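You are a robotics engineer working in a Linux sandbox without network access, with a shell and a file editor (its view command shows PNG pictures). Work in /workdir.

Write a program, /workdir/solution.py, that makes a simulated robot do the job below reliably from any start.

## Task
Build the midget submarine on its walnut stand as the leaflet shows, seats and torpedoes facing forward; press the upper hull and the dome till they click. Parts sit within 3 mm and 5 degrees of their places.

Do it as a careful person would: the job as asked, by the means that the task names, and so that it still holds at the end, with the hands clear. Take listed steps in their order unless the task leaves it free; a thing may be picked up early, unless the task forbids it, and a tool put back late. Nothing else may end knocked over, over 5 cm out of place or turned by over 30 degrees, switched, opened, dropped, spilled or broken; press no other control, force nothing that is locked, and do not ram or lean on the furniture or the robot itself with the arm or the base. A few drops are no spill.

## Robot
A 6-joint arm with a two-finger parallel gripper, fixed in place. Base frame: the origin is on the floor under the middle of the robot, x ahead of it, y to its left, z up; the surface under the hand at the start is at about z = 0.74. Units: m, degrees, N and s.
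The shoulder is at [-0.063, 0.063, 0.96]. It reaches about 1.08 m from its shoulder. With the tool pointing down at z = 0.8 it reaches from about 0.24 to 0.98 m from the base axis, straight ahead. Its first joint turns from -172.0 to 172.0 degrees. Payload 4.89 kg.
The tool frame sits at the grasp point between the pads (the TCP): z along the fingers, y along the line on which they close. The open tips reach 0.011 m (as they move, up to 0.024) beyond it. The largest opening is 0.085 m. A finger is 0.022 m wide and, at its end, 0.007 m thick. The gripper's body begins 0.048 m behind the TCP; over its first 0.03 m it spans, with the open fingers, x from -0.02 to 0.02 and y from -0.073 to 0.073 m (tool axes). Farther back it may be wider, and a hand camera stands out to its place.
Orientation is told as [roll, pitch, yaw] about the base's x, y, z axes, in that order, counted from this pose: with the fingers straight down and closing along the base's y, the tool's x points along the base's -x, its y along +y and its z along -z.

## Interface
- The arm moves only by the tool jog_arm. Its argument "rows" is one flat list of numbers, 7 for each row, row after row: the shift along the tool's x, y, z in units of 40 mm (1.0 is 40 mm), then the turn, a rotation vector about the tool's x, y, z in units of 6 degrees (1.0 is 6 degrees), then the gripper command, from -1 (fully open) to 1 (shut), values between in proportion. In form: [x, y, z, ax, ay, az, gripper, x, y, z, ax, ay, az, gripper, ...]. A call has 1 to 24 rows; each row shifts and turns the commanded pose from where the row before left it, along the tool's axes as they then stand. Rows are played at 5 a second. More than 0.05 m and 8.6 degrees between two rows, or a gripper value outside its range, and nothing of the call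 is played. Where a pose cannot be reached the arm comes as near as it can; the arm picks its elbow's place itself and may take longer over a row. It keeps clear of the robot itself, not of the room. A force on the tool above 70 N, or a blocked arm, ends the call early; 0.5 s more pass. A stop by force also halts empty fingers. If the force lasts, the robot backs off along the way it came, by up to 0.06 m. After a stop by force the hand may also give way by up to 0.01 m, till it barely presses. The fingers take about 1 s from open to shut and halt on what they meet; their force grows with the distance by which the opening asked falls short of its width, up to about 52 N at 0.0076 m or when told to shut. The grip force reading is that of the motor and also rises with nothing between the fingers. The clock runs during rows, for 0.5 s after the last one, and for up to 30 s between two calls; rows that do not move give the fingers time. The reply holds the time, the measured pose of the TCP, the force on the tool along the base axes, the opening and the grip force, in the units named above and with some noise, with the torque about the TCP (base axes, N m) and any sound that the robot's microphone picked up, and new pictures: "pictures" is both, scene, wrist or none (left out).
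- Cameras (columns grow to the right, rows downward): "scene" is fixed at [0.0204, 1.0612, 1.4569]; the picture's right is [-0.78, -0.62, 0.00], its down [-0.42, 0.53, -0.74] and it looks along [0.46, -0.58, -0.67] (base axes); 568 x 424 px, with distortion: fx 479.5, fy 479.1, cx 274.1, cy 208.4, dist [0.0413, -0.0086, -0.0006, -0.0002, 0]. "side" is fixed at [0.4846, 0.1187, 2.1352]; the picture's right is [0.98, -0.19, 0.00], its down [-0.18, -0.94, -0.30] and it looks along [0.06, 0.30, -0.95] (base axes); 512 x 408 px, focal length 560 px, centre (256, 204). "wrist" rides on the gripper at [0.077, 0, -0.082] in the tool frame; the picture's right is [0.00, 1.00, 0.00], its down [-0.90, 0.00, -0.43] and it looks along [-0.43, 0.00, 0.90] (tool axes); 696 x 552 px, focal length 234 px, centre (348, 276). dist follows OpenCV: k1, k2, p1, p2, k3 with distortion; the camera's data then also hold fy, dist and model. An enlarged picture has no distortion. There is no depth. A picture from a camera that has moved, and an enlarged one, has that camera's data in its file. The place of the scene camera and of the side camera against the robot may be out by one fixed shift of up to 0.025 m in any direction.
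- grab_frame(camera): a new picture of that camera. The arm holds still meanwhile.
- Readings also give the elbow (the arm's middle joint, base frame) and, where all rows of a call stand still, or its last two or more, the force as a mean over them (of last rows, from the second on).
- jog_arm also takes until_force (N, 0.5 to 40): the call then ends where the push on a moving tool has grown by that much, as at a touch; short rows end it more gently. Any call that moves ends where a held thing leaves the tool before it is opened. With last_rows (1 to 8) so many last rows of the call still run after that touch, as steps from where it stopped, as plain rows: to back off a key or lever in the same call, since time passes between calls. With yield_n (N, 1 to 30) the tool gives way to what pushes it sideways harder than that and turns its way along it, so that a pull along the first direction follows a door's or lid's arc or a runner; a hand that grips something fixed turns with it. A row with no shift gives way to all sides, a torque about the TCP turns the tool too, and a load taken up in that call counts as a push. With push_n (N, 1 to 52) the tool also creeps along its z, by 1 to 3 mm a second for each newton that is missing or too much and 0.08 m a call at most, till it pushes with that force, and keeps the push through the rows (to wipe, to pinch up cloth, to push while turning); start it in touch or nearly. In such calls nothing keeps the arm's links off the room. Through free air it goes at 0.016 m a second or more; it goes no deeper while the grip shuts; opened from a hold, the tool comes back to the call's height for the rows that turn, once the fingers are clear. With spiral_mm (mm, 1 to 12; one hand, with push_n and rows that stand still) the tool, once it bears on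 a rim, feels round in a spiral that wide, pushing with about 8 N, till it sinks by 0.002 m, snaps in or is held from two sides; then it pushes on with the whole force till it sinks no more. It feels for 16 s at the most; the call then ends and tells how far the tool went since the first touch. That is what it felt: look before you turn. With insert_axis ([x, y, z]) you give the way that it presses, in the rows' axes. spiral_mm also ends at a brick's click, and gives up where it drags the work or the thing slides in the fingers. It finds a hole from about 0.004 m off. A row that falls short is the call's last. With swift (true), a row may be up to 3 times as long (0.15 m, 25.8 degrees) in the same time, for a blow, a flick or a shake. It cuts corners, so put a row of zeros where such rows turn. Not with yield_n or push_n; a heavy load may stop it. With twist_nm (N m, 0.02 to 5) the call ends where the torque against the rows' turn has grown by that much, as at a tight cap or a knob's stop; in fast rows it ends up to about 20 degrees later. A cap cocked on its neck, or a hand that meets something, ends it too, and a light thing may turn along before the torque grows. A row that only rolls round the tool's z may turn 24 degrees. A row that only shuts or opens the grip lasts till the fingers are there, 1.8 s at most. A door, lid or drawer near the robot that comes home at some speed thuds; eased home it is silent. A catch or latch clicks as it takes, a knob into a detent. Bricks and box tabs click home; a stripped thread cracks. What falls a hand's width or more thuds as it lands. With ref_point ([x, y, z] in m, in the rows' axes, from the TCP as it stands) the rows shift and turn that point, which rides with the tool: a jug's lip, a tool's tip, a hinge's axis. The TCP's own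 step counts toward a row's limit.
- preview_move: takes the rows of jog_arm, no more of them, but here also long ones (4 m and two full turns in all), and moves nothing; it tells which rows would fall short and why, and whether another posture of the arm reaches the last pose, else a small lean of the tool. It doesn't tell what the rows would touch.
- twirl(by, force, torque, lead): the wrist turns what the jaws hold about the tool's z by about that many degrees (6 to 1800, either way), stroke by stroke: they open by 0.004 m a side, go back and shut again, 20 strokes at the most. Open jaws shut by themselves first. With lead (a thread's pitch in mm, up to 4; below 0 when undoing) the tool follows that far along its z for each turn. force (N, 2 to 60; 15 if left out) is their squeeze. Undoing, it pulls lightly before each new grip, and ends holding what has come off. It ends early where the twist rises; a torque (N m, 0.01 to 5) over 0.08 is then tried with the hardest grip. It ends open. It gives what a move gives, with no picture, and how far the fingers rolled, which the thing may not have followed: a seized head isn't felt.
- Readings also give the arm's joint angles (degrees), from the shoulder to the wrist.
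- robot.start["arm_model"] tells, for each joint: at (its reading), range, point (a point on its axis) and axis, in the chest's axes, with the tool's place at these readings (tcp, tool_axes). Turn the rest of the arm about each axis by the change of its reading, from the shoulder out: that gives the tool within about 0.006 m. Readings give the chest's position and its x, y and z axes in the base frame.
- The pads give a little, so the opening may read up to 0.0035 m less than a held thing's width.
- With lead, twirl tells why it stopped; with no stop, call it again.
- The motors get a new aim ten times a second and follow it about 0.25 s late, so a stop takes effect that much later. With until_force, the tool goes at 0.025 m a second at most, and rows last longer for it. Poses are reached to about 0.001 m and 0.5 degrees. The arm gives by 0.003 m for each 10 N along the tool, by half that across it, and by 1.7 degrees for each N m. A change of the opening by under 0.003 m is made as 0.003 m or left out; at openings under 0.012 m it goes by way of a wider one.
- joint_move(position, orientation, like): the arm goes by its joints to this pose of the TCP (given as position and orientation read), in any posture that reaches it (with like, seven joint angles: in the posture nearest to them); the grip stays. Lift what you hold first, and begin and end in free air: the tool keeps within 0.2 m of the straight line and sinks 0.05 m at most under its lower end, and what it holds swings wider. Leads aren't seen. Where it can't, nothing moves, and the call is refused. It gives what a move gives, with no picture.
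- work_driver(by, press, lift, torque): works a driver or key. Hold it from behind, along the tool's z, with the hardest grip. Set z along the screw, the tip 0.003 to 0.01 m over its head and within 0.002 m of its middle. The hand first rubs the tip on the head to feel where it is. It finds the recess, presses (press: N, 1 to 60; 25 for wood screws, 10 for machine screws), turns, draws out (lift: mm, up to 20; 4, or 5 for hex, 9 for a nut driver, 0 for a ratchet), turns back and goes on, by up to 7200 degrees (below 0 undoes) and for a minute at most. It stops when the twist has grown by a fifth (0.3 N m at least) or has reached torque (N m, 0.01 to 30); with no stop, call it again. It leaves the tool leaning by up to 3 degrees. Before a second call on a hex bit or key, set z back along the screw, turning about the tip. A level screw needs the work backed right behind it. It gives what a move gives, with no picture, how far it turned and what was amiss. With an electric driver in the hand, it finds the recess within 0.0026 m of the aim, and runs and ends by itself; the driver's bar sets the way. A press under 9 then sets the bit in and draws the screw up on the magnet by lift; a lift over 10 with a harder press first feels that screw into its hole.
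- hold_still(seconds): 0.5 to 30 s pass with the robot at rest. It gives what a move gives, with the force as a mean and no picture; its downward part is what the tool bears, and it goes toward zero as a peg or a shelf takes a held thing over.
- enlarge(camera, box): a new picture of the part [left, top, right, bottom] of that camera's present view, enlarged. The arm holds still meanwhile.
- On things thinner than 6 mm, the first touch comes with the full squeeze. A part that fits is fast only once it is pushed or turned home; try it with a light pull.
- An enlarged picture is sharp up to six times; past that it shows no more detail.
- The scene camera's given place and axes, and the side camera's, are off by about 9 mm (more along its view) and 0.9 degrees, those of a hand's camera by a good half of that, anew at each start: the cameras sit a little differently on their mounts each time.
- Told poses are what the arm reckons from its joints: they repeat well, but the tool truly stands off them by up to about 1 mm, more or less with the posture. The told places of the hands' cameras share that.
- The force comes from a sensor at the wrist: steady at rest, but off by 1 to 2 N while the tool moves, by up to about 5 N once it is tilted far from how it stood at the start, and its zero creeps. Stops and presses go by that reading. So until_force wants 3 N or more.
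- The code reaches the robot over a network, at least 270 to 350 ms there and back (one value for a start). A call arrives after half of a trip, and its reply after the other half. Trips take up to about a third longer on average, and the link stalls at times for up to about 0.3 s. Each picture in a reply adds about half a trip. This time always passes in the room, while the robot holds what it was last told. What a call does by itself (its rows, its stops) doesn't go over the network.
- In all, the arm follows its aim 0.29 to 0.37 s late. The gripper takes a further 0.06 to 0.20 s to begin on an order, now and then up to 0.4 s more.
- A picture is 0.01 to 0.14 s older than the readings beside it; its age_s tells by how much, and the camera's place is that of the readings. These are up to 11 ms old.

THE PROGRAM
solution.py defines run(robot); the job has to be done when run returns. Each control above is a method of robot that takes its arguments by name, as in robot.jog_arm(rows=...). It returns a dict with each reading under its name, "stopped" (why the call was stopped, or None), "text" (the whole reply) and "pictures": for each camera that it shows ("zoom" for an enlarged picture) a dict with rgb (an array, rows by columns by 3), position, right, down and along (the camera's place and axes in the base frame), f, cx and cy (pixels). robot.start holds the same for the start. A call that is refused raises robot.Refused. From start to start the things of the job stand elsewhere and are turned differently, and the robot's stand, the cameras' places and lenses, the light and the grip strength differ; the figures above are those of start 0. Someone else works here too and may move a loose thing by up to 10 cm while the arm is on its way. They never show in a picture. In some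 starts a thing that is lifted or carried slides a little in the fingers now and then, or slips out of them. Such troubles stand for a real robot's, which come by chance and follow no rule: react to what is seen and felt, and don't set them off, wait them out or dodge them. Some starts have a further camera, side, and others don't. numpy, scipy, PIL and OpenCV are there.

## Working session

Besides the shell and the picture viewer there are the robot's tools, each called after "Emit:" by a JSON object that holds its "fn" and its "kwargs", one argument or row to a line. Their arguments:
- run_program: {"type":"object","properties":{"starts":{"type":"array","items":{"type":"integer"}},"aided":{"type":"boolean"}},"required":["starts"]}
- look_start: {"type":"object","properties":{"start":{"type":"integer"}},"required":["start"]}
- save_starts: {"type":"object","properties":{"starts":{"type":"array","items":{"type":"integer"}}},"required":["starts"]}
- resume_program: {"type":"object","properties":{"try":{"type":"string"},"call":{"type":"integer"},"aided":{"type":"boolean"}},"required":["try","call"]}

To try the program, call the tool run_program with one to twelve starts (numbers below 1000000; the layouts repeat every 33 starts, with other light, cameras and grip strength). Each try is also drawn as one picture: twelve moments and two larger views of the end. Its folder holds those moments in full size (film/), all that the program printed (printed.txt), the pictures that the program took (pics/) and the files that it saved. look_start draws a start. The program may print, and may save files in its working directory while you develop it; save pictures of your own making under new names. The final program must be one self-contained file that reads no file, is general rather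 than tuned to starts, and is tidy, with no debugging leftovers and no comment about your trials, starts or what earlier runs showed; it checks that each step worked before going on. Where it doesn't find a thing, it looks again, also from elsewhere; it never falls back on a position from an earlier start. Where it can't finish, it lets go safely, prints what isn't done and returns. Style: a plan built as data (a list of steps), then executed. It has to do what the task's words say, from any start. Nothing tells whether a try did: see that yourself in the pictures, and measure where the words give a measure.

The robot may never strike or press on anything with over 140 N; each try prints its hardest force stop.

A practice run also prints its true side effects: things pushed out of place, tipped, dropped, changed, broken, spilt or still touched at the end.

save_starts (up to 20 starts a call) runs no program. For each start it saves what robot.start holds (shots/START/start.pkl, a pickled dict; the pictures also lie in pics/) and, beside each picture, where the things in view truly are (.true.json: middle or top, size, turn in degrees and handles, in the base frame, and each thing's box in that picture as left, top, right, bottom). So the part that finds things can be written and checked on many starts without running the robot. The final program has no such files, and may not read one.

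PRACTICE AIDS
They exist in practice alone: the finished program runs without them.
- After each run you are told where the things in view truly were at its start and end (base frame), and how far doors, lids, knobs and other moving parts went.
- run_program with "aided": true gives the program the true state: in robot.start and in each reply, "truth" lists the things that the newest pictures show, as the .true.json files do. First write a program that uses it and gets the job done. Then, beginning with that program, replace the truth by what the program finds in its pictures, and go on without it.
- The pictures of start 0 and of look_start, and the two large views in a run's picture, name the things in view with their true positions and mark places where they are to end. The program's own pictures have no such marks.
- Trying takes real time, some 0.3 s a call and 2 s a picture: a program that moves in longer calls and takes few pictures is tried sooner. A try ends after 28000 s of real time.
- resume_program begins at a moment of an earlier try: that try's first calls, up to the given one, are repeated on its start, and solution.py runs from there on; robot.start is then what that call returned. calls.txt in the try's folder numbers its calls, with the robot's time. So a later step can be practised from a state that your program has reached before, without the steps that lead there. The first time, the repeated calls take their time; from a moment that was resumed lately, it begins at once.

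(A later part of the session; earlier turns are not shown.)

```bash
cd /workdir; cat src/00_head.py src/10_geom.py src/20_kit.py
```

```text
"""Builds the midget submarine kit on its walnut stand.

Every part is known as a small solid model. The wrist camera, calibrated against the grid of the
cutting mat, finds each part by fitting that model to its pictures. Lengths are in millimetres.
"""

import contextlib
import copy
import itertools
from collections import Counter, namedtuple
from functools import cached_property, lru_cache

import cv2
import numpy as np
from scipy.optimize import least_squares
from scipy.spatial import ConvexHull
from scipy.spatial.transform import Rotation


# ---------------------------------------------------------------- frames

X, Y, Z = np.eye(3)
RANDOM = np.random.default_rng(0)


def unit(v):
    v = np.asarray(v, float)
    return v / np.maximum(np.linalg.norm(v, axis=-1, keepdims=True), 1e-12)


def spin(vector):
    """Rotation matrix of a rotation vector in radians."""
    return cv2.Rodrigues(np.asarray(vector, float))[0]


def spin_vector(R):
    return Rotation.from_matrix(R[:3, :3]).as_rotvec()


def frame(R=None, t=(0, 0, 0)):
    T = np.eye(4)
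    if R is not None:
        T[:3, :3] = R
    T[:3, 3] = t
    return T


def shift(*t):
    return frame(None, t if len(t) == 3 else t[0])


def turn(axis, degrees):
    return frame(spin(unit(axis) * np.radians(degrees)))


def inverse(T):
    return frame(T[:3, :3].T, -T[:3, :3].T @ T[:3, 3])


def carry(T, points):
    return np.asarray(points, float) @ T[:3, :3].T + T[:3, 3]


def angle(a, b):
    return np.degrees(np.arccos(np.clip(unit(a) @ unit(b), -1, 1)))


def apart(A, B):
    """Distance and angle between two frames."""
    cosine = (np.sum(A[:3, :3] * B[:3, :3]) - 1) / 2
    return np.linalg.norm(A[:3, 3] - B[:3, 3]), np.degrees(np.arccos(np.clip(cosine, -1, 1)))


def swing(a, b):
    """The shortest rotation that takes direction a to direction b."""
    axis = np.cross(unit(a), unit(b))
    if np.linalg.norm(axis) < 1e-9:
        axis = np.cross(a, X if abs(unit(a)[0]) < 0.9 else Y)
    return turn(axis, angle(a, b))


def about(point, T):
    return shift(point) @ T @ shift(-np.asarray(point, float))


def between(A, B, share):
    R = A[:3, :3] @ spin(spin_vector(A[:3, :3].T @ B[:3, :3]) * share)
    return frame(R, A[:3, 3] + (B[:3, 3] - A[:3, 3]) * share)


# ---------------------------------------------------------------- shapes

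def span(value):
    return (-value, value) if np.isscalar(value) else value


def box(x, y, z, bevel=0.0, facets=2):
    """Corners of a box; each size is a range or a half width."""
    corners = np.array([(a, b, c) for a in span(x) for b in span(y) for c in span(z)], float)
    if not bevel:
        return corners
    inward = np.sign(corners.mean(0) - corners)
    ball = unit([d for d in itertools.product(range(facets), repeat=3) if max(d) == facets - 1])
    return np.concatenate([corners + inward * bevel * (1 - d) for d in ball])


def lathe(axis, profile, at=(0, 0, 0), sides=24, arc=(0, 360)):
    """Points of a turned body; the profile lists (place along the axis, radius)."""
    u, v = (X, Y) if axis is Z else (Y, Z)
    angles = np.radians(np.linspace(*arc, sides + 1))[:sides if arc[1] - arc[0] == 360 else None]
    ring = np.outer(np.cos(angles), u) + np.outer(np.sin(angles), v)
    return np.concatenate([np.add(at, axis * s + ring * r) for s, r in profile])


def rod(axis, ends, radius, at=(0, 0, 0), sides=24, arc=(0, 360)):
    return lathe(axis, [(s, radius) for s in span(ends)], at, sides, arc)


def prism(axis, outline, ends):
    """An outline drawn along an axis."""
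    return np.array([np.insert(np.array(p, float), int(np.argmax(axis)), s)
                     for p in outline for s in span(ends)])


def mirrored(outline):
    return [(a, side * b) for a, b in outline for side in (1, -1)]


def tapered(x, y, z, lead):
    """A box whose top edges are cut back by the lead: (along x, along y, down)."""
    (x0, x1), (y0, y1), (z0, z1) = span(x), span(y), z
    return np.r_[box(x, y, (z0, z1 - lead[2])),
                 box((x0 + lead[0], x1 - lead[0]), (y0 + lead[1], y1 - lead[1]), (z1, z1))]


class Solid:
    """The convex hull of some points, less the convex holes cut into it."""

    def __init__(self, points, paint, holes=()):
        self.points, self.colour, self.paint = np.asarray(points, float), paint, PAINT_INDEX[paint]
        self.holes = [Solid(hole, paint) for hole in holes]
        hull = ConvexHull(self.points)
        _, first, face = np.unique(np.round(hull.equations, 4) + 0.0, axis=0,
                                   return_index=True, return_inverse=True)
        self.normals, self.offsets = hull.equations[first, :3], hull.equations[first, 3]
        face = face.ravel()
        self.edges = np.array([(*np.delete(corners, k), face[i], face[j])
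                               for i, corners in enumerate(hull.simplices)
                               for k, j in enumerate(hull.neighbors[i]) if face[i] < face[j]])
        self.triangles = self.points[hull.simplices]
        self.facing = hull.equations[:, :3]
        self.low, self.high = self.points.min(0), self.points.max(0)

    def moved(self, T):
        return Solid(carry(T, self.points), self.colour, [carry(T, hole.points) for hole in self.holes])

    def interval(self, origin, rays):
        """Where rays enter and leave the hull, and through which faces."""
        slope = rays @ self.normals.T
        slope[np.abs(slope) < 1e-9] = 1e-9
        t = -(self.normals @ origin + self.offsets) / slope
        enter, leave = np.where(slope < 0, t, -np.inf), np.where(slope > 0, t, np.inf)
        i, j, rows = enter.argmax(1), leave.argmin(1), np.arange(len(rays))
        return enter[rows, i], leave[rows, j], i, j

    def cast(self, origin, rays):
        near, far, face, _ = self.interval(origin, rays)
        normal = self.normals[face]
        for hole in self.holes:
            start, end, _, face = hole.interval(origin, rays)
            through = (start < near) & (near < end)
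            near = np.where(through, end, near)
            normal[through] = -hole.normals[face[through]]
        return np.where((near < far) & (near > 0), near, np.inf), normal

    def clearance(self, points):
        """How far points lie outside the solid, at least; below zero inside."""
        gap = (points @ self.normals.T + self.offsets).max(1)
        for hole in self.holes:
            gap = np.maximum(gap, -hole.clearance(points))
        return gap


class Shape:
    """A rigid thing made of solids."""

    def __init__(self, solids):
        self.solids = list(solids)
        self.lows = np.array([s.low for s in self.solids])
        self.highs = np.array([s.high for s in self.solids])
        self.low, self.high = self.lows.min(0), self.highs.max(0)
        self.middle = (self.low + self.high) / 2
        points = np.concatenate([s.points for s in self.solids])
        self.corners = points[ConvexHull(points).vertices]
        self.radius = np.linalg.norm(self.corners - self.middle, axis=1).max()

    def cast(self, origin, rays):
        """Depth, paint (-1 for a miss) and normal where unit rays meet the shape."""
        depth, paint = np.full(len(rays), np.inf), np.full(len(rays), -1)
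        normal = np.zeros((len(rays), 3))
        centres = (self.lows + self.highs) / 2 - origin
        reach = np.sum((self.highs - self.lows) ** 2, 1) / 4
        close = (centres @ rays.T) ** 2 >= (np.sum(centres ** 2, 1) - reach)[:, None]
        for solid, chosen in zip(self.solids, close):
            rows = np.flatnonzero(chosen)
            if len(rows):
                t, n = solid.cast(origin, rays[rows])
                nearer = t < depth[rows]
                rows = rows[nearer]
                depth[rows], paint[rows], normal[rows] = t[nearer], solid.paint, n[nearer]
        return depth, paint, normal

    def clearance(self, points, limit=10.0):
        """How far each point lies outside the shape, up to the limit."""
        gap = np.full(len(points), float(limit))
        near = np.flatnonzero(((points > self.low - limit) & (points < self.high + limit)).all(1))
        if len(near):
            points = points[near]
            low, high = points.min(0) - limit, points.max(0) + limit
            for k in np.flatnonzero(((self.highs > low) & (self.lows < high)).all(1)):
                solid = self.solids[k]
                beyond = np.linalg.norm(np.maximum(np.maximum(solid.low - points, points - solid.high), 0), axis=1)
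                rows = np.flatnonzero(beyond < limit)
                if len(rows):
                    least = solid.clearance(points[rows])
                    least = np.where(beyond[rows] > 0, np.maximum(least, beyond[rows]), least)
                    gap[near[rows]] = np.minimum(gap[near[rows]], least)
        return gap

    @cached_property
    def lines(self):
        """Every edge: its two ends, the normals of its faces and whether it belongs to a hole."""
        rows = []
        for solid in self.solids:
            for body in [solid] + solid.holes:
                a, b, left, right = body.edges.T
                rows.append((body.points[a], body.points[b], body.normals[left], body.normals[right],
                             np.full(len(a), body is not solid)))
        return [np.concatenate(column) for column in zip(*rows)]

    def outline(self, eye, spacing):
        """Points on the edges seen from an eye, with the directions along and across each edge."""
        a, b, left, right, hollow = self.lines
        front = np.sum(left * (eye - a), 1) > 0, np.sum(right * (eye - a), 1) > 0
        sharp = np.sum(left * right, 1) < 0.8
        line = np.flatnonzero((front[0] != front[1]) | (sharp & (front[0] | hollow)))
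        seen_length = np.linalg.norm(np.cross(b[line] - a[line], unit(a[line] - eye)), axis=1)
        ends = np.cumsum(seen_length)
        marks = np.arange(spacing / 2, ends[-1], spacing)
        k = np.searchsorted(ends, marks)
        line, share = line[k], 1 - (ends[k] - marks) / seen_length[k]
        points = a[line] + (b[line] - a[line]) * share[:, None]
        along = unit(b[line] - a[line])
        across = unit(np.cross(along, points - eye))
        depth, paint, normal = (v.reshape(2, len(points), *v.shape[1:]) for v in self.cast(
            eye, unit(np.r_[points - 0.12 * across, points + 0.12 * across] - eye)))
        depth = np.minimum(depth, 1e6) - np.linalg.norm(points - eye, axis=1)
        shown = (depth.max(0) > -0.5) & (depth.min(0) > -3) & (depth.min(0) < 3)
        step = np.abs(depth[0] - depth[1]) > 2.5
        crease = np.sum(normal[0] * normal[1], 1) < 0.8
        keep = shown & ((paint[0] != paint[1]) | crease | step) & (paint != PAINT_INDEX["glass"]).all(0)
        return Outline(points[keep], along[keep], across[keep])

    def skin(self, spacing):
        """Points spread over the surface and along its sharp edges."""
        a, b, left, right, _ = self.lines
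        points = [np.concatenate([s.points for s in self.solids])]
        for k in np.flatnonzero((np.sum(left * right, 1) < 0.8) & (np.linalg.norm(b - a, axis=1) > spacing)):
            points.append(np.linspace(a[k], b[k], int(np.linalg.norm(b[k] - a[k]) / spacing) + 2))
        for corners in np.concatenate([s.triangles for s in self.solids]):
            n = int(np.linalg.norm(corners - np.roll(corners, 1, 0), axis=1).max() / spacing) + 1
            i, j = np.triu_indices(n + 1)
            points.append(np.c_[i, j - i, n - j] / n @ corners)
        points = np.concatenate(points)
        points = points[np.abs(self.clearance(points, 1.0)) < 0.05]
        outermost = np.argsort(-np.linalg.norm(points - self.middle, axis=1), kind="stable")
        _, first = np.unique(np.floor(points[outermost] / spacing), axis=0, return_index=True)
        return points[outermost[first]]


Outline = namedtuple("Outline", "points along across")


# ---------------------------------------------------------------- the kit

# Each paint in shade and in full light: brightness, red, blue and the spreads of red and blue,
# on the scales of View.colours.
PAINTS = {
    "mat": ((-0.70, -0.28, -0.11, 0.04, 0.035), (0.25, -0.28, -0.10, 0.035, 0.02)),
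    "table": ((0.00, 0.00, -0.02, 0.025, 0.025), (0.90, 0.00, 0.00, 0.015, 0.015)),
    "red": ((-1.07, 0.72, -0.21, 0.10, 0.04), (0.17, 0.73, -0.01, 0.18, 0.04)),
    "blue": ((-1.07, -0.56, 0.30, 0.10, 0.07), (0.21, -0.34, 0.36, 0.09, 0.05)),
    "green": ((-1.13, -0.42, -0.39, 0.06, 0.04), (0.06, -0.23, -0.26, 0.06, 0.05)),
    "black": ((-1.50, -0.16, -0.04, 0.10, 0.06), (-0.45, -0.02, 0.03, 0.06, 0.04)),
    "orange": ((-0.73, 0.46, -0.60, 0.07, 0.09), (0.35, 0.38, -0.44, 0.03, 0.06)),
    "cream": ((-0.60, 0.03, -0.13, 0.03, 0.04), (0.76, 0.02, -0.08, 0.02, 0.02)),
    "brass": ((-1.20, 0.30, -0.95, 0.20, 0.25), (0.80, 0.10, -0.48, 0.10, 0.16)),
    "steel": ((-0.39, -0.11, -0.08, 0.09, 0.06), (0.77, -0.01, 0.05, 0.06, 0.04)),
    "sky": ((-0.03, -0.19, 0.05, 0.02, 0.02), (0.74, -0.15, 0.08, 0.02, 0.02)),
    "grey": ((-0.30, -0.10, 0.03, 0.03, 0.03), (0.67, -0.05, 0.08, 0.02, 0.02)),
    "slate": ((-0.80, -0.10, 0.06, 0.04, 0.03), (0.12, -0.06, 0.09, 0.02, 0.02)),
    "glass": ((-0.39, -0.21, -0.02, 0.08, 0.05), (0.13, -0.09, 0.04, 0.05, 0.03)),
    "walnut": ((-1.10, 0.28, -0.26, 0.12, 0.07), (0.22, 0.23, -0.08, 0.09, 0.06)),
    "wood": ((-0.50, 0.11, -0.31, 0.04, 0.04), (0.55, 0.14, -0.23, 0.03, 0.03)),
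}
PAINT_INDEX = {name: k for k, name in enumerate(PAINTS)}
SIDES = (1, -1)
MAT = (380.0, 180.0, 10.0)  # half length, half width, thickness
GRID = 20.0
POCKET_FLOOR = -12.0
CRADLE_Y = 47.0
HULL = [(-165, 5.2), (-110, 19.5), (-85.5, 24), (110, 24), (130, 22), (148, 17), (160, 10), (165, 3)]


def pocket_block(half_length, height, paint):
    """The foot by which a fitting stands in the lower hull."""
    return Solid(np.r_[box(half_length, 12.6, (1, height)), box(half_length - 0.8, 11.8, (0, 0))], paint)


def battery():
    yield pocket_block(13.6, 24.4, "red")
    for x, y in itertools.product((-9, -3, 3, 9), (-7, 0, 7)):
        yield Solid(rod(Z, (24.4, 26.8), 1.42, (x, y, 0), 8), "steel")


def motor():
    yield pocket_block(11.6, 13.4, "blue")
    yield Solid(lathe(X, [(-10.55, 9.44), (-9.1, 10.55), (9.1, 10.55), (10.55, 9.44)], (0, 0, 18.55)), "blue")
    for side in SIDES:
        yield Solid(rod(X, 1.1, 10.9, (6 * side, 0, 18.55)), "steel")


def engine():
    yield pocket_block(17.6, 22, "green")
    yield Solid(box(16.23, 6.18, (20, 27.35), 1), "green")
    for x in np.arange(-12.5, 13, 5):
        yield Solid(rod(Z, (27.35, 29.4), 1.52, (x, 0, 0), 8), "steel")
        for side in SIDES:
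            pipe = np.array([(6.18, 26.45), (6.18, 25.05), (11.17, 25.7), (11.17, 24.3)])
            yield Solid(prism(X, pipe * (side, 1), (x - 0.5, x + 0.5)), "brass")
            yield Solid(box((x - 0.5, x + 0.5), (10.2 * side, 11.17 * side), (22, 24.3)), "brass")


def seat():
    yield pocket_block(10.55, 15.6, "black")
    yield Solid(box((-7.1, 9.8), 10.55, (15.3, 20.05), 1.4), "orange")
    yield Solid(box((-10.85, -5.85), 10.45, (15.3, 28.8), 1.4), "orange")


def bulkhead():
    yield Solid(np.r_[box(2.15, 12.6, (1, 12.35)), box(1.35, 11.8, (0, 0))], "cream")
    yield Solid(rod(X, 2.15, 19.5, (0, 0, 12.35), 10, (0, 180)), "cream")


def mast():
    yield Solid(lathe(Z, [(0, 2.3), (1, 2.85), (13.9, 2.85)], sides=16), "black")
    yield Solid(rod(Z, (13.9, 36), 4.92), "black")
    yield Solid(lathe(Z, [(36, 8), (40, 8), (44, 4)]), "black")


def periscope():
    yield Solid(lathe(Z, [(0, 2.3), (1, 2.85), (13.9, 2.85)], sides=16), "steel")
    yield Solid(lathe(Z, [(13.9, 5.48), (34.5, 5.48), (36, 4.55)]), "steel")
    yield Solid(rod(Z, (36, 62), 2.48, sides=16), "steel")
    yield Solid(lathe(Z, [(62, 3.6), (68.5, 3.6), (70, 2.6)], sides=16), "steel")


def dome():
    yield Solid(rod(Z, (0, 9), 10.9, sides=32), "black", [rod(Z, (-0.1, 7), 7.4)])
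    yield Solid(lathe(Z, [(9, 10.87), (14.1, 9.55), (17.9, 6.2), (20.85, 1.9)], sides=32), "sky")


def fin():
    yield Solid(box(14, 6.45, (0, 10.7)), "grey", [box(9.5, 3.5, (-0.1, 7.5))])
    yield Solid(prism(Y, [(-14, 10.7), (14, 10.7), (-2.9, 33.7), (-14, 33.7)], 1.86), "grey")


def propeller():
    yield Solid(rod(X, 6, 14.9, sides=32), "brass", [rod(X, 6.1, 12.9, sides=32)])
    yield Solid(rod(X, 6, 4.7, sides=16), "brass", [rod(X, 6.1, 2.8, sides=16)])


def tower():
    plan = mirrored([(-40.4, 4.3), (-28, 12), (-8, 15), (24, 15), (37.1, 9.9), (42, 3)])
    holes = [rod(Z, (17.5, 32), 3.4, (28 * side, 0, 0), 16) for side in SIDES]
    yield Solid(prism(Z, plan, (0, 31.85)), "grey", holes + [box(20.5, 5.5, (-0.1, 7.5))])
    yield Solid(lathe(Z, [(31.85, 6.95), (36.6, 6.95), (38, 6)]), "slate")


def casing():
    plan = mirrored([(-30.85, 8.93), (9, 8.93), (30.85, 1.9)])
    yield Solid(prism(Z, plan, (0, 12.6)), "slate", [box((-18.4, 12.6), 4.5, (-0.1, 7.5))])
    yield Solid(rod(Z, (12.6, 12.9), 3.6, (-14.5, 0, 0), 16), "brass")


def nameplate():
    yield Solid(np.r_[box(35, 2.04, (1.35, 23.4)), box(34, 1, (0, 0))], "brass")


def torpedo():
    yield Solid(lathe(X, [(-92.5, 1.5), (-66.8, 7.15), (-52.6, 9.08), (65.8, 9.08)]), "grey")
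    yield Solid(lathe(X, [(65.8, 9.08), (80.6, 8.94), (89.2, 8.03), (96.3, 6.03), (101.3, 2.8)]), "red")
    yield Solid(rod(X, (-99.6, -92.5), 9.05), "grey")


def lower_hull():
    yield Solid(lathe(X, HULL, sides=12, arc=(180, 360)), "slate", [box((-83, 108), 13, (POCKET_FLOOR, 0.1))])
    yield Solid(box((-60, 80), 7.8, (-33.9, -20)), "slate")
    yield Solid(rod(X, (-180, -164), 2, (0, 0, -2.1), 12), "steel")
    for x in (-100, 125):
        yield Solid(lathe(Z, [(0, 3), (5.5, 3), (7, 2)], (x, 0, 0), 12), "slate")
    for x in (-57.5, -18.5, -10.5, 14.5, 39.5, 47.5, 78.5):
        yield Solid(tapered((x - 1.5, x + 1.5), 13, (POCKET_FLOOR, 0), (0.75, 0, 1.2)), "cream")
    for x in (-40, 60):
        for side in SIDES:
            yield Solid(box((x - 3, x + 3), (12 * side, 59.4 * side), (-27.9, -24.3)), "slate")
            yield Solid(box((x - 3, x + 3), (12 * side, 20.6 * side), (-24.3, -12)), "slate")
        for y in np.outer(SIDES, (CRADLE_Y - 10.95, CRADLE_Y + 10.95)).ravel():
            yield Solid(tapered((x - 3, x + 3), (y - 1.5, y + 1.5), (-24.4, -13.75), (0.8, 0.8, 1.5)), "slate")


def upper_hull():
    def shell(profile, paint):
        return Solid(lathe(X, profile, sides=12, arc=(0, 180)), paint)

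    yield shell(HULL[:3] + [(-82.8, 24)], "grey")
    yield shell([(108.3, 24)] + HULL[3:], "grey")
    yield shell([(-82.8, 23.7), (108.3, 23.7)], "glass")
    for x in (-14.3, 43.6):
        yield shell([(x - 1.6, 24.6), (x + 1.6, 24.6)], "grey")
    yield Solid(prism(X, [(-12, 20.9), (12, 20.9), (-6.2, 23.3), (6.2, 23.3), (0, 24.1)], (-82.8, 108.3)), "grey")
    yield Solid(box((-70, 122), 9, (20, 26.8)), "grey")
    yield Solid(box((-151.8, -118.4), 5.6, (3, 18)), "grey")
    for x, y, z in (((-8, 32), 5, (26.8, 33.8)), ((75, 105), 4, (26.8, 33.8)), ((-144, -126), 2.9, (18, 25))):
        yield Solid(tapered(x, y, z, (1, 1, 1.3)), "slate")


def stand():
    yield Solid(box(124.85, (-21.8, 84.85), (0, 18.1), 3.1, 3), "walnut")
    yield Solid(box(39.8, (-18.85, -7.25), (18.1, 25.65)), "walnut", [box(35.45, (-15.6, -10.55), (19.3, 25.9))])
    for pillar in ((-65.8, -40.25), (60.25, 85.8)):
        yield Solid(box(pillar, (28.15, 51.85), (18.1, 45.7)), "brass", [box((-60.4, 80.4), (31.65, 48.35), (37.4, 46))])


def tip_depth(opening):
    """How far the finger tips reach beyond the TCP."""
    return np.sqrt(57.5 ** 2 - (opening / 2 - 5.7) ** 2) - 33


CAMERA_MOUNT = frame(np.array([(0, 1, 0), (-0.903, 0, -0.4297), (-0.4297, 0, 0.903)]).T, (76.9, 0, -82.2))


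@lru_cache(maxsize=None)
def gripper(opening):
    """The hand in the tool's frame; its first two solids are the pads."""
    def pivot(y, z, radius=5.0):
        return [(y + radius * np.cos(a), z + radius * np.sin(a)) for a in np.arange(8) * np.pi / 4]

    y, tip = opening / 2, tip_depth(opening)
    crank = 0.508 - np.arcsin((y - 5.7) / 57.5)
    knuckle = pivot(30.6 + 32.1 * np.cos(crank), -83.5 + 32.1 * np.sin(crank))
    inner, outer = pivot(y + 7.5, tip - 44.5), pivot(y + 25.5, tip - 51)
    links = [([(y, tip), (y + 7.5, tip), (y, tip - 37.5), (y + 7.5, tip - 37.5)], 11),
             ([(y + 7.5, tip - 8), (y + 12.5, tip - 9), (y + 13.5, tip - 19)] + inner + outer, 7.5),
             (outer + knuckle, 13.5), (inner + pivot(13.2, -77.5, 6), 17.5)]
    bodies = [prism(X, np.array(outline) * (side, 1), half) for outline, half in links for side in SIDES]
    bodies += [rod(Z, (-290, -105), 40, sides=12), np.r_[rod(Z, (-105, -105), 38, sides=12), box(19, 30, (-64, -64))],
               box((-60, -33), 17, (-123, -78)), carry(CAMERA_MOUNT, box(17, 17, (-30, -8))),
               prism(Y, [(30, -122), (30, -138), (85, -92), (85, -108)], 8)]
    return Shape(Solid(points, "black") for points in bodies)
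```

```bash
cd /workdir; cat src/30_arm.py src/40_camera.py src/50_fit.py
```

```text
# ---------------------------------------------------------------- the arm

DOWN = np.diag([-1.0, 1.0, -1.0])
FULL_OPENING = 85.0
ROWS_PER_CALL = 24
GIVE = 0.3  # millimetres by which the arm gives for each newton


class Trouble(Exception):
    """Something that keeps the present step from going on as planned."""


class Linkage:
    """The arm's geometry in the posture that it starts in."""

    def __init__(self, start):
        model = start["arm_model"]
        joints = [k for k, axis in enumerate(model["axis"]) if any(axis)]
        axis = np.array(model["axis"])[joints]
        *point, tcp = 1000 * (np.r_[np.array(model["point"])[joints], [model["tcp"]]] + start["chest position"])
        self.limits = np.array(model["range"])[joints]
        self.shoulder = point[0]
        self.side = (point[4] - point[0]) @ axis[1]
        self.upper, self.fore = (np.linalg.norm(np.cross(point[k + 1] - point[k], axis[1])) for k in (1, 2))
        self.wrist = (point[4] - point[5]) @ axis[4]
        self.hand = (tcp - point[4]) @ axis[5]

    def solve(self, poses):
        """For a stack of tool poses: joint angles, reach to spare and the middles of the arm's last housings."""
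        x, y, z, tcp = np.moveaxis(poses[:, :3], 2, 0)
        hub = tcp - self.hand * z
        flat = (hub - self.shoulder)[:, :2]
        radius = np.maximum(np.linalg.norm(flat, axis=1), self.side + 1)
        base = np.arctan2(flat[:, 1], flat[:, 0]) - np.arcsin(self.side / radius)
        ahead = np.c_[np.cos(base), np.sin(base), 0 * base]
        left = np.cross(Z, ahead)
        back = unit(np.cross(left, z))
        knee = hub + self.wrist * back
        out, up = np.sum((knee - self.shoulder) * ahead, 1), knee[:, 2] - self.shoulder[2]
        stretch = np.hypot(out, up)
        cosine = (stretch ** 2 - self.upper ** 2 - self.fore ** 2) / (2 * self.upper * self.fore)
        elbow = np.arccos(np.clip(cosine, -1, 1))
        lift = np.arctan2(out, up) - np.arctan2(self.fore * np.sin(elbow), self.upper + self.fore * np.cos(elbow))
        slant = np.arctan2(-np.sum(back * ahead, 1), -back[:, 2])
        angles = np.degrees(np.c_[base, lift, elbow, lift + elbow + np.pi / 2 - slant,
                                  np.arccos(np.clip(np.sum(z * left, 1), -1, 1)),
                                  np.arctan2(-np.sum(back * y, 1), np.sum(back * x, 1))])
        heel = knee - 0.95 * self.side * left
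        forearm = ahead * np.sin(lift + elbow)[:, None] + Z * np.cos(lift + elbow)[:, None]
        housings = np.stack([hub, knee, heel, heel - 110 * forearm, heel - 220 * forearm], 1)
        return angles, self.upper + self.fore - stretch, housings

    def reaches(self, poses, spare=4.0):
        angles, slack, _ = self.solve(poses)
        within = ((angles > self.limits[:, 0] + 4) & (angles < self.limits[:, 1] - 4)).all(1)
        return within & (slack > spare) & (np.abs(angles[:, 4] - 90) < 72)

    def blend(self, A, B, shares):
        """Poses on the straight line from A to B that turn the way the wrist's joints do."""
        a, b = self.solve(np.array([A, B]))[0]
        poses = []
        for share in shares:
            base, lift, elbow, bend, yaw, roll = a + (b - a) * share
            pose = (turn(Z, base) @ turn(Y, lift + elbow - bend) @ turn(X, 90 - yaw)
                    @ frame(DOWN) @ turn(Z, roll))
            pose[:3, 3] = A[:3, 3] + (B[:3, 3] - A[:3, 3]) * share
            poses.append(pose)
        return poses


class Arm:
    """Moves the tool through poses and keeps the newest readings.

    Rows shift the commanded pose, which the tool reaches only to about a millimetre; the aim is the
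    running estimate of that pose.
    """

    def __init__(self, robot):
        self.robot, self.linkage, self.clicks = robot, Linkage(robot.start), 0
        self.note(robot.start)
        self.asked, self.aim, self.steady = self.opening, self.pose, 0
        self.load = self.hold = None

    @property
    def load_pose(self):
        return self.pose @ inverse(self.hold)

    def note(self, reply):
        R = Rotation.from_euler("xyz", reply["orientation"], degrees=True).as_matrix() @ DOWN
        self.pose = frame(R, 1000 * np.array(reply["position"]))
        self.opening = 1000 * reply["opening"]
        self.force = np.array(reply["wrist_force"])
        self.clicks += any(sound in str(reply.get("heard")) for sound in ("snap", "click"))
        self.reply = reply
        return reply

    def line(self, A, B, step=45.0, degrees=7.6):
        """The poses after A on the way to B, a row apart."""
        a, b = self.linkage.solve(np.array([A, B]))[0]
        count = max(1, int(np.ceil(max(apart(A, B)[0] / step, np.abs(b - a)[4:].max() / degrees))))
        while True:
            poses = self.linkage.blend(A, B, np.arange(1, count + 1) / count)
            if max(apart(P, Q)[1] for P, Q in zip([A] + poses, poses)) <= degrees:
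                return poses
            count += 1

    def play(self, poses, rest=0, **options):
        """Sends poses as rows, each told from the one before; returns why it was stopped, if it was."""
        poses = [self.aim, *poses]
        poses += poses[-1:] * rest
        grip = float(np.clip(1 - 2 * self.asked / FULL_OPENING, -1, 1))
        steps = [inverse(A) @ B for A, B in zip(poses, poses[1:])]
        rows = [[*step[:3, 3] / 40, *np.degrees(spin_vector(step)) / 6, grip] for step in steps]
        for first in range(0, len(rows), ROWS_PER_CALL):
            chunk = np.ravel(rows[first:first + ROWS_PER_CALL]).tolist()
            try:
                stopped = self.note(self.robot.jog_arm(rows=chunk, **options))["stopped"]
            except self.robot.Refused as refusal:
                self.aim = self.pose
                raise Trouble(f"the move was refused: {refusal}") from None
            if stopped:
                break
        if stopped or np.any(np.greater(apart(poses[-1], self.pose), (2, 1))):
            self.aim, self.steady = self.pose, 0
        else:
            self.steady = 0 if apart(poses[0], poses[-1])[0] > 60 else min(self.steady + 1, 4)
            self.aim = between(poses[-1], self.pose, 1 / (self.steady + 1))
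        if self.load and (self.opening < self.asked + 1.5 or "left the tool" in (stopped or "")):
            self.load = None
            raise Trouble("it slipped out of the fingers")
        return stopped

    def move(self, *goals, step=45.0):
        """Goes through free air, from goal to goal."""
        poses = [self.aim]
        for goal in goals:
            if np.any(np.greater(apart(poses[-1], goal), 0.02)):
                poses += self.line(poses[-1], goal, step) + [goal]
        stopped = self.play(poses[1:] or goals[-1:])
        if stopped or np.any(np.greater(apart(self.pose, goals[-1]), (8, 3))):
            raise Trouble(stopped or "the arm fell short of its aim")

    def settle(self, goal, way, points, tolerance):
        """Comes at a pose anew till some points of the tool's frame are that close to their lines along the way."""
        for attempt in range(10):
            errors = np.cross(carry(self.pose, points) - carry(goal, points), way)
            if np.linalg.norm(errors, axis=1).max() < tolerance * (1 + attempt / 8):
                break
            aside = shift(3.5 * unit(np.cross(way, RANDOM.normal(size=3))) - 4 * way)
            askew = turn(RANDOM.normal(size=3), 1.2 * (np.ptp(points, axis=0).max() > 80))
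            if stopped := self.play([*self.line(self.aim, aside @ goal @ askew, 12), goal], rest=2):
                raise Trouble(stopped)

    def feel(self, goal, force, step):
        """Goes slowly towards a pose; tells whether it met something on the way."""
        return bool(self.play(self.line(self.aim, goal, step), rest=1, until_force=force))

    def press(self, way, force, free, reach):
        """Pushes with up to a force over the free reading and within a reach, till it clicks, and eases off.

        Returns the pose at the hardest push.
        """
        def felt():
            return (free - self.force) @ way

        start, clicks = self.pose, self.clicks
        for _ in range(12):
            if felt() > force - 1.5 or self.clicks > clicks or (self.pose - start)[:3, 3] @ way > reach:
                break
            self.play(self.line(self.aim, shift(way * np.clip(GIVE * (force - felt()), 1.2, 3)) @ self.aim, 1.5), rest=2)
        deepest = self.pose
        for _ in range(6):
            if felt() < 3:
                break
            self.play(self.line(self.aim, shift(-way * max(GIVE * felt(), 1.2)) @ self.aim, 3), rest=2)
        return deepest

    def set_opening(self, opening):
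        self.asked = float(np.clip(opening, 0, FULL_OPENING))
        self.play([], rest=2)


# ---------------------------------------------------------------- the camera

TABLE_HEIGHT = 740.0


def colour_cast(rgb):
    """The logarithmic tint of a picture's brightest surfaces, which are taken to be white."""
    colours = np.log(cv2.blur(rgb, (5, 5))[::4, ::4].reshape(-1, 3) + 6.0)
    colours = colours[colours.max(1) < np.log(256)]
    white = np.median(colours[colours.sum(1) >= np.percentile(colours.sum(1), 88)], axis=0)
    return (white - white.mean()).astype(np.float32)


class View:
    """A picture with the pose of the camera that took it."""

    def __init__(self, picture, cast=None):
        self.rgb, self.f = picture["rgb"], picture["f"]
        self.cast = colour_cast(self.rgb) if cast is None else cast
        self.centre = np.array([picture["cx"], picture["cy"]]) - 0.5
        self.size = np.array(self.rgb.shape[1::-1])
        self.pose = frame(np.array([picture["right"], picture["down"], picture["along"]]).T,
                          1000 * np.array(picture["position"]))
        self.tool, self.screens = None, []

    @property
    def eye(self):
        return self.pose[:3, 3]

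    def project(self, points):
        local = (points - self.eye) @ self.pose[:3, :3]
        return local[..., :2] / np.maximum(local[..., 2:], 1.0) * self.f + self.centre

    def shows(self, pixels, margin=1):
        return ((pixels >= margin) & (pixels <= self.size - 1 - margin)).all(-1)

    def rays(self, pixels):
        slopes = (pixels - self.centre) / self.f
        return unit(np.concatenate([slopes, np.ones_like(slopes[..., :1])], -1) @ self.pose[:3, :3].T)

    def on_level(self, pixels, height):
        rays = self.rays(pixels)
        return self.eye + rays * ((height - self.eye[2]) / np.minimum(rays[..., 2:], -1e-3))

    @property
    def tones(self):
        """Logarithmic colours with the cast taken out."""
        rgb = cv2.GaussianBlur(self.rgb.astype(np.float32), (0, 0), 0.9)
        tones = np.log(rgb + 6) - self.cast
        glare = (rgb.max(2) > 251) & (rgb.min(2) > 170)
        tones[glare] = tones[glare].max(1, keepdims=True)
        return tones

    @cached_property
    def shades(self):
        """Colours on a scale where the grain is about even."""
        return cv2.GaussianBlur(np.sqrt(self.rgb + np.float32(4)), (0, 0), 0.8)

    @property
    def greenness(self):
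        """One where the picture has the hue of the cutting mat, else zero."""
        red, green, blue = np.moveaxis(self.tones, 2, 0)
        return ((green - red > 0.1) & (green - blue > 0.02) & (blue - red > 0.03)).astype(np.float32)

    @property
    def whiteness(self):
        """One where the picture has the colour of the table, else zero."""
        red, blue, light = cv2.split(self.colours)
        return ((np.abs(red) < 0.06) & (np.abs(blue) < 0.06) & (light > 0.1)).astype(np.float32)

    @property
    def colours(self):
        """Red and blue against green, and the brightness against that of the mat, all logarithmic."""
        red, green, blue = np.moveaxis(self.tones, 2, 0)
        light, mat = (red + green + blue) / 3, self.greenness > 0
        level = np.percentile(light[mat], 60) if mat.mean() > 0.04 else np.percentile(light, 80) - 0.65
        return np.dstack([red - green, blue - green, light - level])


def sample(image, pixels):
    """An image's values at any array of pixel places."""
    flat = pixels.reshape(-1, 2).astype(np.float32)
    padded = np.zeros((len(flat) // 1024 + 1, 1024, 2), np.float32)
    padded.reshape(-1, 2)[:len(flat)] = flat
    values = cv2.remap(image, padded, None, cv2.INTER_LINEAR, borderMode=cv2.BORDER_REPLICATE)
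    return values.reshape(-1, *image.shape[2:])[:len(flat)].reshape(*pixels.shape[:-1], *image.shape[2:])


class Camera:
    """The wrist camera."""

    def __init__(self, arm):
        self.arm, self.mount = arm, CAMERA_MOUNT
        self.lens = View(arm.robot.start["pictures"]["wrist"])

    def stance(self, target, heading, slant, distance, rise=20.0):
        """The tool pose that shows a target from a heading, this far above the picture's middle."""
        bearing = turn(Z, heading)
        sight = carry(bearing @ turn(Y, -slant), -Z)
        lean = angle(CAMERA_MOUNT[:3, 2], Z)
        pose = bearing @ turn(Y, lean - slant - rise) @ frame(DOWN)
        pose[:3, 3] = target - sight * distance - pose[:3, :3] @ self.mount[:3, 3]
        return pose

    def shoot(self, corner=(0, 0), zoom=1.0):
        """A picture of a part of the present view, enlarged."""
        size = np.round(self.lens.size / zoom)
        corner = np.clip(np.round(corner), 0, self.lens.size - size)
        reply = self.arm.robot.enlarge(camera="wrist", box=[int(v) for v in (*corner, *(corner + size))])
        view = View(reply["pictures"]["zoom"], self.lens.cast)
        view.pose, view.tool = self.arm.pose @ self.mount, self.arm.pose
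        view.screens = [(gripper(round(self.arm.opening)), self.arm.pose)]
        if self.arm.load:
            view.screens.append((self.arm.load.kind.shape, self.arm.load_pose))
        return view

    def frame_up(self, points, most=6.0):
        """A picture enlarged as far as still shows these points."""
        self.lens.pose = self.arm.pose @ self.mount
        pixels = np.clip(self.lens.project(points), 0, self.lens.size)
        zoom = np.clip((self.lens.size / (np.ptp(pixels, axis=0) + 8)).min(), 1, most)
        return self.shoot((pixels.min(0) + pixels.max(0) - self.lens.size / zoom) / 2, zoom)


def rough_mat(views):
    """The mat's frame to a few centimetres: where its rectangle covers the most green."""
    height, cell = TABLE_HEIGHT + MAT[2], 10.0
    ground = np.stack(np.meshgrid(np.arange(-600, 1400, cell), np.arange(-1300, 1300, cell), [height]), -1)[:, :, 0]
    votes = np.zeros(ground.shape[:2], np.float32)
    for view in views:
        pixels = view.project(ground)
        votes += view.shows(pixels) * (sample(view.greenness, pixels) - 0.1)
    offsets = np.stack(np.meshgrid(*[np.arange(-430, 431, cell)] * 2, [0]), -1)[:, :, 0]
    trials = []
    for yaw in range(0, 180, 3):
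        inside = (np.abs(carry(turn(Z, -yaw), offsets)[..., :2]) <= MAT[:2]).all(-1)
        cover = cv2.filter2D(votes, -1, (inside / inside.sum()).astype(np.float32))
        trials.append((cover.max(), shift(ground.reshape(-1, 3)[cover.argmax()]) @ turn(Z, yaw)))
    cover, mat = max(trials, key=lambda trial: trial[0])
    if cover < 0.15:
        raise Trouble("the mat is not in sight")
    return mat if mat[:2, 1] @ mat[:2, 3] > 0 else mat @ turn(Z, 180)


def line_marks(view, mat, reach, rim):
    """Pixels on the mat's rim or grid lines, with the axis across each line and its place on that axis."""
    spots = np.array([(axis, place, along) for axis in (0, 1)
                      for place in (span(MAT[axis]) if rim else np.arange(GRID - MAT[axis], MAT[axis], GRID))
                      for along in np.arange(GRID / 2 - MAT[1 - axis], MAT[1 - axis], GRID)])
    axis, place = spots[:, 0].astype(int), spots[:, 1]
    across, along = np.eye(3)[axis], np.eye(3)[1 - axis]
    middles = across * place[:, None] + along * spots[:, 2:]
    across = across * np.where(place < 0, -1, 1)[:, None]
    world = carry(mat, middles)
    seen = view.shows(view.project(world), 12) & (np.linalg.norm(world - view.eye, axis=1) < 450)
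    axis, place, across, along, middles = (v[seen] for v in (axis, place, across, along, middles))
    band, width = (8.0, 20) if rim else (1.5, 15)
    steps = np.arange(-reach - band, reach + band + 0.01, band / width)
    pixels = view.project(carry(mat, middles[:, None, None] + across[:, None, None] * steps[:, None, None]
                                + along[:, None, None] * np.arange(-4, 4.1, 2)[:, None]))
    green, rows = sample(view.greenness, pixels).mean(2), np.arange(len(axis))
    if rim:
        inside, outside = (np.cumsum(shares, 1) / width for shares in (green, sample(view.whiteness, pixels).mean(2)))
        contrast = (inside[:, width:-width] - inside[:, :-2 * width]) * (outside[:, 2 * width:] - outside[:, width:-width])
        best = width + contrast.argmax(1)
        clear = (contrast.max(1) > 0.6) & view.shows(pixels[rows, best, 0], 6)
    else:
        light = sample(view.tones, pixels).mean((2, 3))
        best = width + (2 * light[:, width:-width] - light[:, :-2 * width] - light[:, 2 * width:]).argmax(1)
        contrast = light[rows, best] - np.maximum(light[rows, best - width], light[rows, best + width])
        clear = (contrast > 0.03) & (green.mean(1) > 0.7)
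    return view.project(carry(mat, middles + across * steps[best, None]))[clear], axis[clear], place[clear]


def calibrate(wide, close, mat):
    """The camera's true mount and the mat's frame, from the mat's rim and then from its grid."""
    def unpack(x):
        mount = CAMERA_MOUNT @ frame(spin(x[:3] / 200), x[3:6])
        for view in wide + close:
            view.pose = view.tool @ mount
        return mount, mat @ shift(x[6:9]) @ turn(Z, x[9] / 5)

    def errors(x):
        guess = unpack(x)[1]
        found = [carry(inverse(guess), view.on_level(pixels, guess[2, 3]))[np.arange(len(axis)), axis] - place
                 for view, (pixels, axis, place) in zip(views, marks)]
        return np.concatenate(found + [x[[0, 1, 2, 3, 4, 5, 8]] * reach / 100] * 8)

    x = np.zeros(10)
    for views, reach in ((wide, 50), (wide, 20), (wide, 8), (close, 5), (close, 2.5), (wide + close, 1.5)):
        marks = [line_marks(view, unpack(x)[1], reach, rim=views is wide) for view in views]
        x = least_squares(errors, x, loss="cauchy", f_scale=reach / 7).x
    left = np.abs(errors(x))
    if len(left) < 300 or np.median(left) > 0.3:
        raise Trouble("the grid does not fit the pictures")
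    return unpack(x)


# ---------------------------------------------------------------- fitting a model to pictures

Fit = namedtuple("Fit", "pose support length")


def hidden(points, eye, blockers):
    """Which points lie behind other things, given as (shape, pose)."""
    behind = np.zeros(len(points), bool)
    for shape, pose in blockers:
        origin, local = carry(inverse(pose), eye), carry(inverse(pose), points)
        behind |= shape.cast(origin, unit(local - origin))[0] < np.linalg.norm(local - origin, axis=1) - 0.3
    return behind


def seen_outline(shape, pose, view, blockers, spacing):
    outline = shape.outline(carry(inverse(pose), view.eye), spacing)
    points = carry(pose, outline.points)
    seen = view.shows(view.project(points), 4)
    seen[seen] = ~hidden(points[seen], view.eye, [*view.screens, *blockers])
    return Outline(*(column[seen] for column in outline))


def edge_offsets(view, points, along, across, reach):
    """How far across from each point the picture shows an edge, and how clearly."""
    pixel = np.median(np.linalg.norm(points - view.eye, axis=1)) / view.f
    step = max(pixel / 2, reach / 25)
    width = max(2, round(max(1.5 * pixel, reach / 8) / step))
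    steps = np.arange(-int(reach / step) - width - 1, int(reach / step) + width + 2) * step
    pixels = view.project(points[:, None, None] + across[:, None, None] * steps[:, None, None]
                          + along[:, None, None] * np.array([-0.4, 0, 0.4])[:, None])
    sums = np.cumsum(np.pad(sample(view.shades, pixels).mean(2), ((0, 0), (1, 0), (0, 0))), 1)
    means = (sums[:, width:] - sums[:, :-width]) / width
    change = means[:, width + 1:] - means[:, :-width - 1]
    change = np.linalg.norm(change - 0.6 * change.mean(2, keepdims=True), axis=2)
    before, here, after = change[:, :-2], change[:, 1:-1], change[:, 2:]
    steps = steps[width + 1:-width - 1]
    peaks = here * ((here >= before) & (here > after))
    pick = np.arange(len(points)), (peaks / (peaks + 1) * np.exp(-(steps / reach) ** 2)).argmax(1)
    fraction = (before - after)[pick] / (2 * (before - 2 * here + after)[pick] - 1e-9)
    strength = peaks[pick] ** 2
    return steps[pick[1]] + np.clip(fraction, -1, 1) * step, strength / (strength + 0.2) * (strength > 0.015)


def fit(shape, guess, views, blockers=(), reaches=(3, 2, 1.2, 0.7), slack=(10, 10, 10, 30, 30, 30), axes=np.eye(3),
        drift=1.0, pivot=None, blind=np.zeros(3)):
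    """Moves a shape till its edges lie on those in the pictures.

    The slack tells how far the guess may be off along the axes and about them at the pivot, in millimetres
    and degrees. Each camera may drift along its line of sight, and a little across it where there are
    several. Edges that only tell the place along the blind direction do not count as support.
    """
    pose, drifts, pivot = guess, np.zeros((len(views), 3)), shape.middle if pivot is None else pivot
    hold = np.eye(6 + drifts.size)
    hold[:3, :3] = axes / np.square(slack[:3]) @ axes.T
    hold[3:6, 3:6] = axes / np.radians(slack[3:]) ** 2 @ axes.T
    firm = 25 if len(views) > 1 else 1e4
    spacing = np.clip(shape.radius / 25, 0.9, 3.5)
    for stage, reach in enumerate(reaches):
        if stage % 2 == 0:
            outlines = [seen_outline(shape, pose, view, blockers, spacing) for view in views]
        middle, rows = carry(pose, pivot), []
        for k, (view, (points, along, across)) in enumerate(zip(views, outlines)):
            if len(points) > 5:
                points, along, across = carry(pose, points), along @ pose[:3, :3].T, across @ pose[:3, :3].T
                own, sight = slice(6 + 3 * k, 9 + 3 * k), unit(points.mean(0) - view.eye)
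                hold[own, own] = firm * np.eye(3) + (drift ** -2 - firm) * np.outer(sight, sight)
                slopes = np.c_[across, np.cross(points - middle, across), np.zeros((len(points), drifts.size))]
                slopes[:, own] = -across
                grain = np.linalg.norm(points - view.eye, axis=1) / view.f
                found = edge_offsets(view, points - drifts[k], along, across, max(reach, 1.5 * grain.min()))
                rows.append((slopes, *found, grain))
        if not rows:
            return Fit(guess, 0.0, 0.0)
        slopes, offsets, clarity, grain = map(np.concatenate, zip(*rows))
        gone = np.r_[middle - carry(guess, pivot), spin_vector(pose @ inverse(guess)), drifts.ravel()]
        change, tolerance = np.zeros(len(gone)), np.maximum(0.35 * reach, 0.6 * grain)
        for _ in range(6):
            weights = clarity / (1 + ((offsets - slopes @ change) / tolerance) ** 2) ** 2 / (0.1 + grain ** 2)
            weighted = slopes.T * weights
            change = np.linalg.solve(weighted @ slopes + hold, weighted @ offsets - hold @ gone)
        pose = shift(change[:3]) @ about(middle, frame(spin(change[3:6]))) @ pose
        drifts += change[6:].reshape(-1, 3)
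    close = np.exp(-((offsets - slopes @ change) / np.maximum(0.35, grain)) ** 2)
    counts = 1.001 - (slopes[:, :3] @ blind) ** 2
    return Fit(pose, np.average(close * np.minimum(2 * clarity, 1), weights=counts), counts.sum() * spacing / len(views))


def merit(found):
    """The length of the edges that were found, less a share for those that were not."""
    return (found.support - 0.35) * found.length


def best_fit(shape, guess, views, blockers, hops, **options):
    """Fits from the guess, and again from beside the best fit so far, since edges may catch on their neighbours."""
    best = fit(shape, guess, views, blockers, **options)
    for hop in hops:
        trial = fit(shape, hop @ best.pose, views, blockers, **options)
        if trial.support > best.support and merit(trial) > merit(best) + 0.02 * best.length:
            best = trial
    return best


def hops_along(*axes, lengths=(3, 6, 3)):
    return [shift(axis * length * side) for length in lengths for axis in axes for side in SIDES]
```

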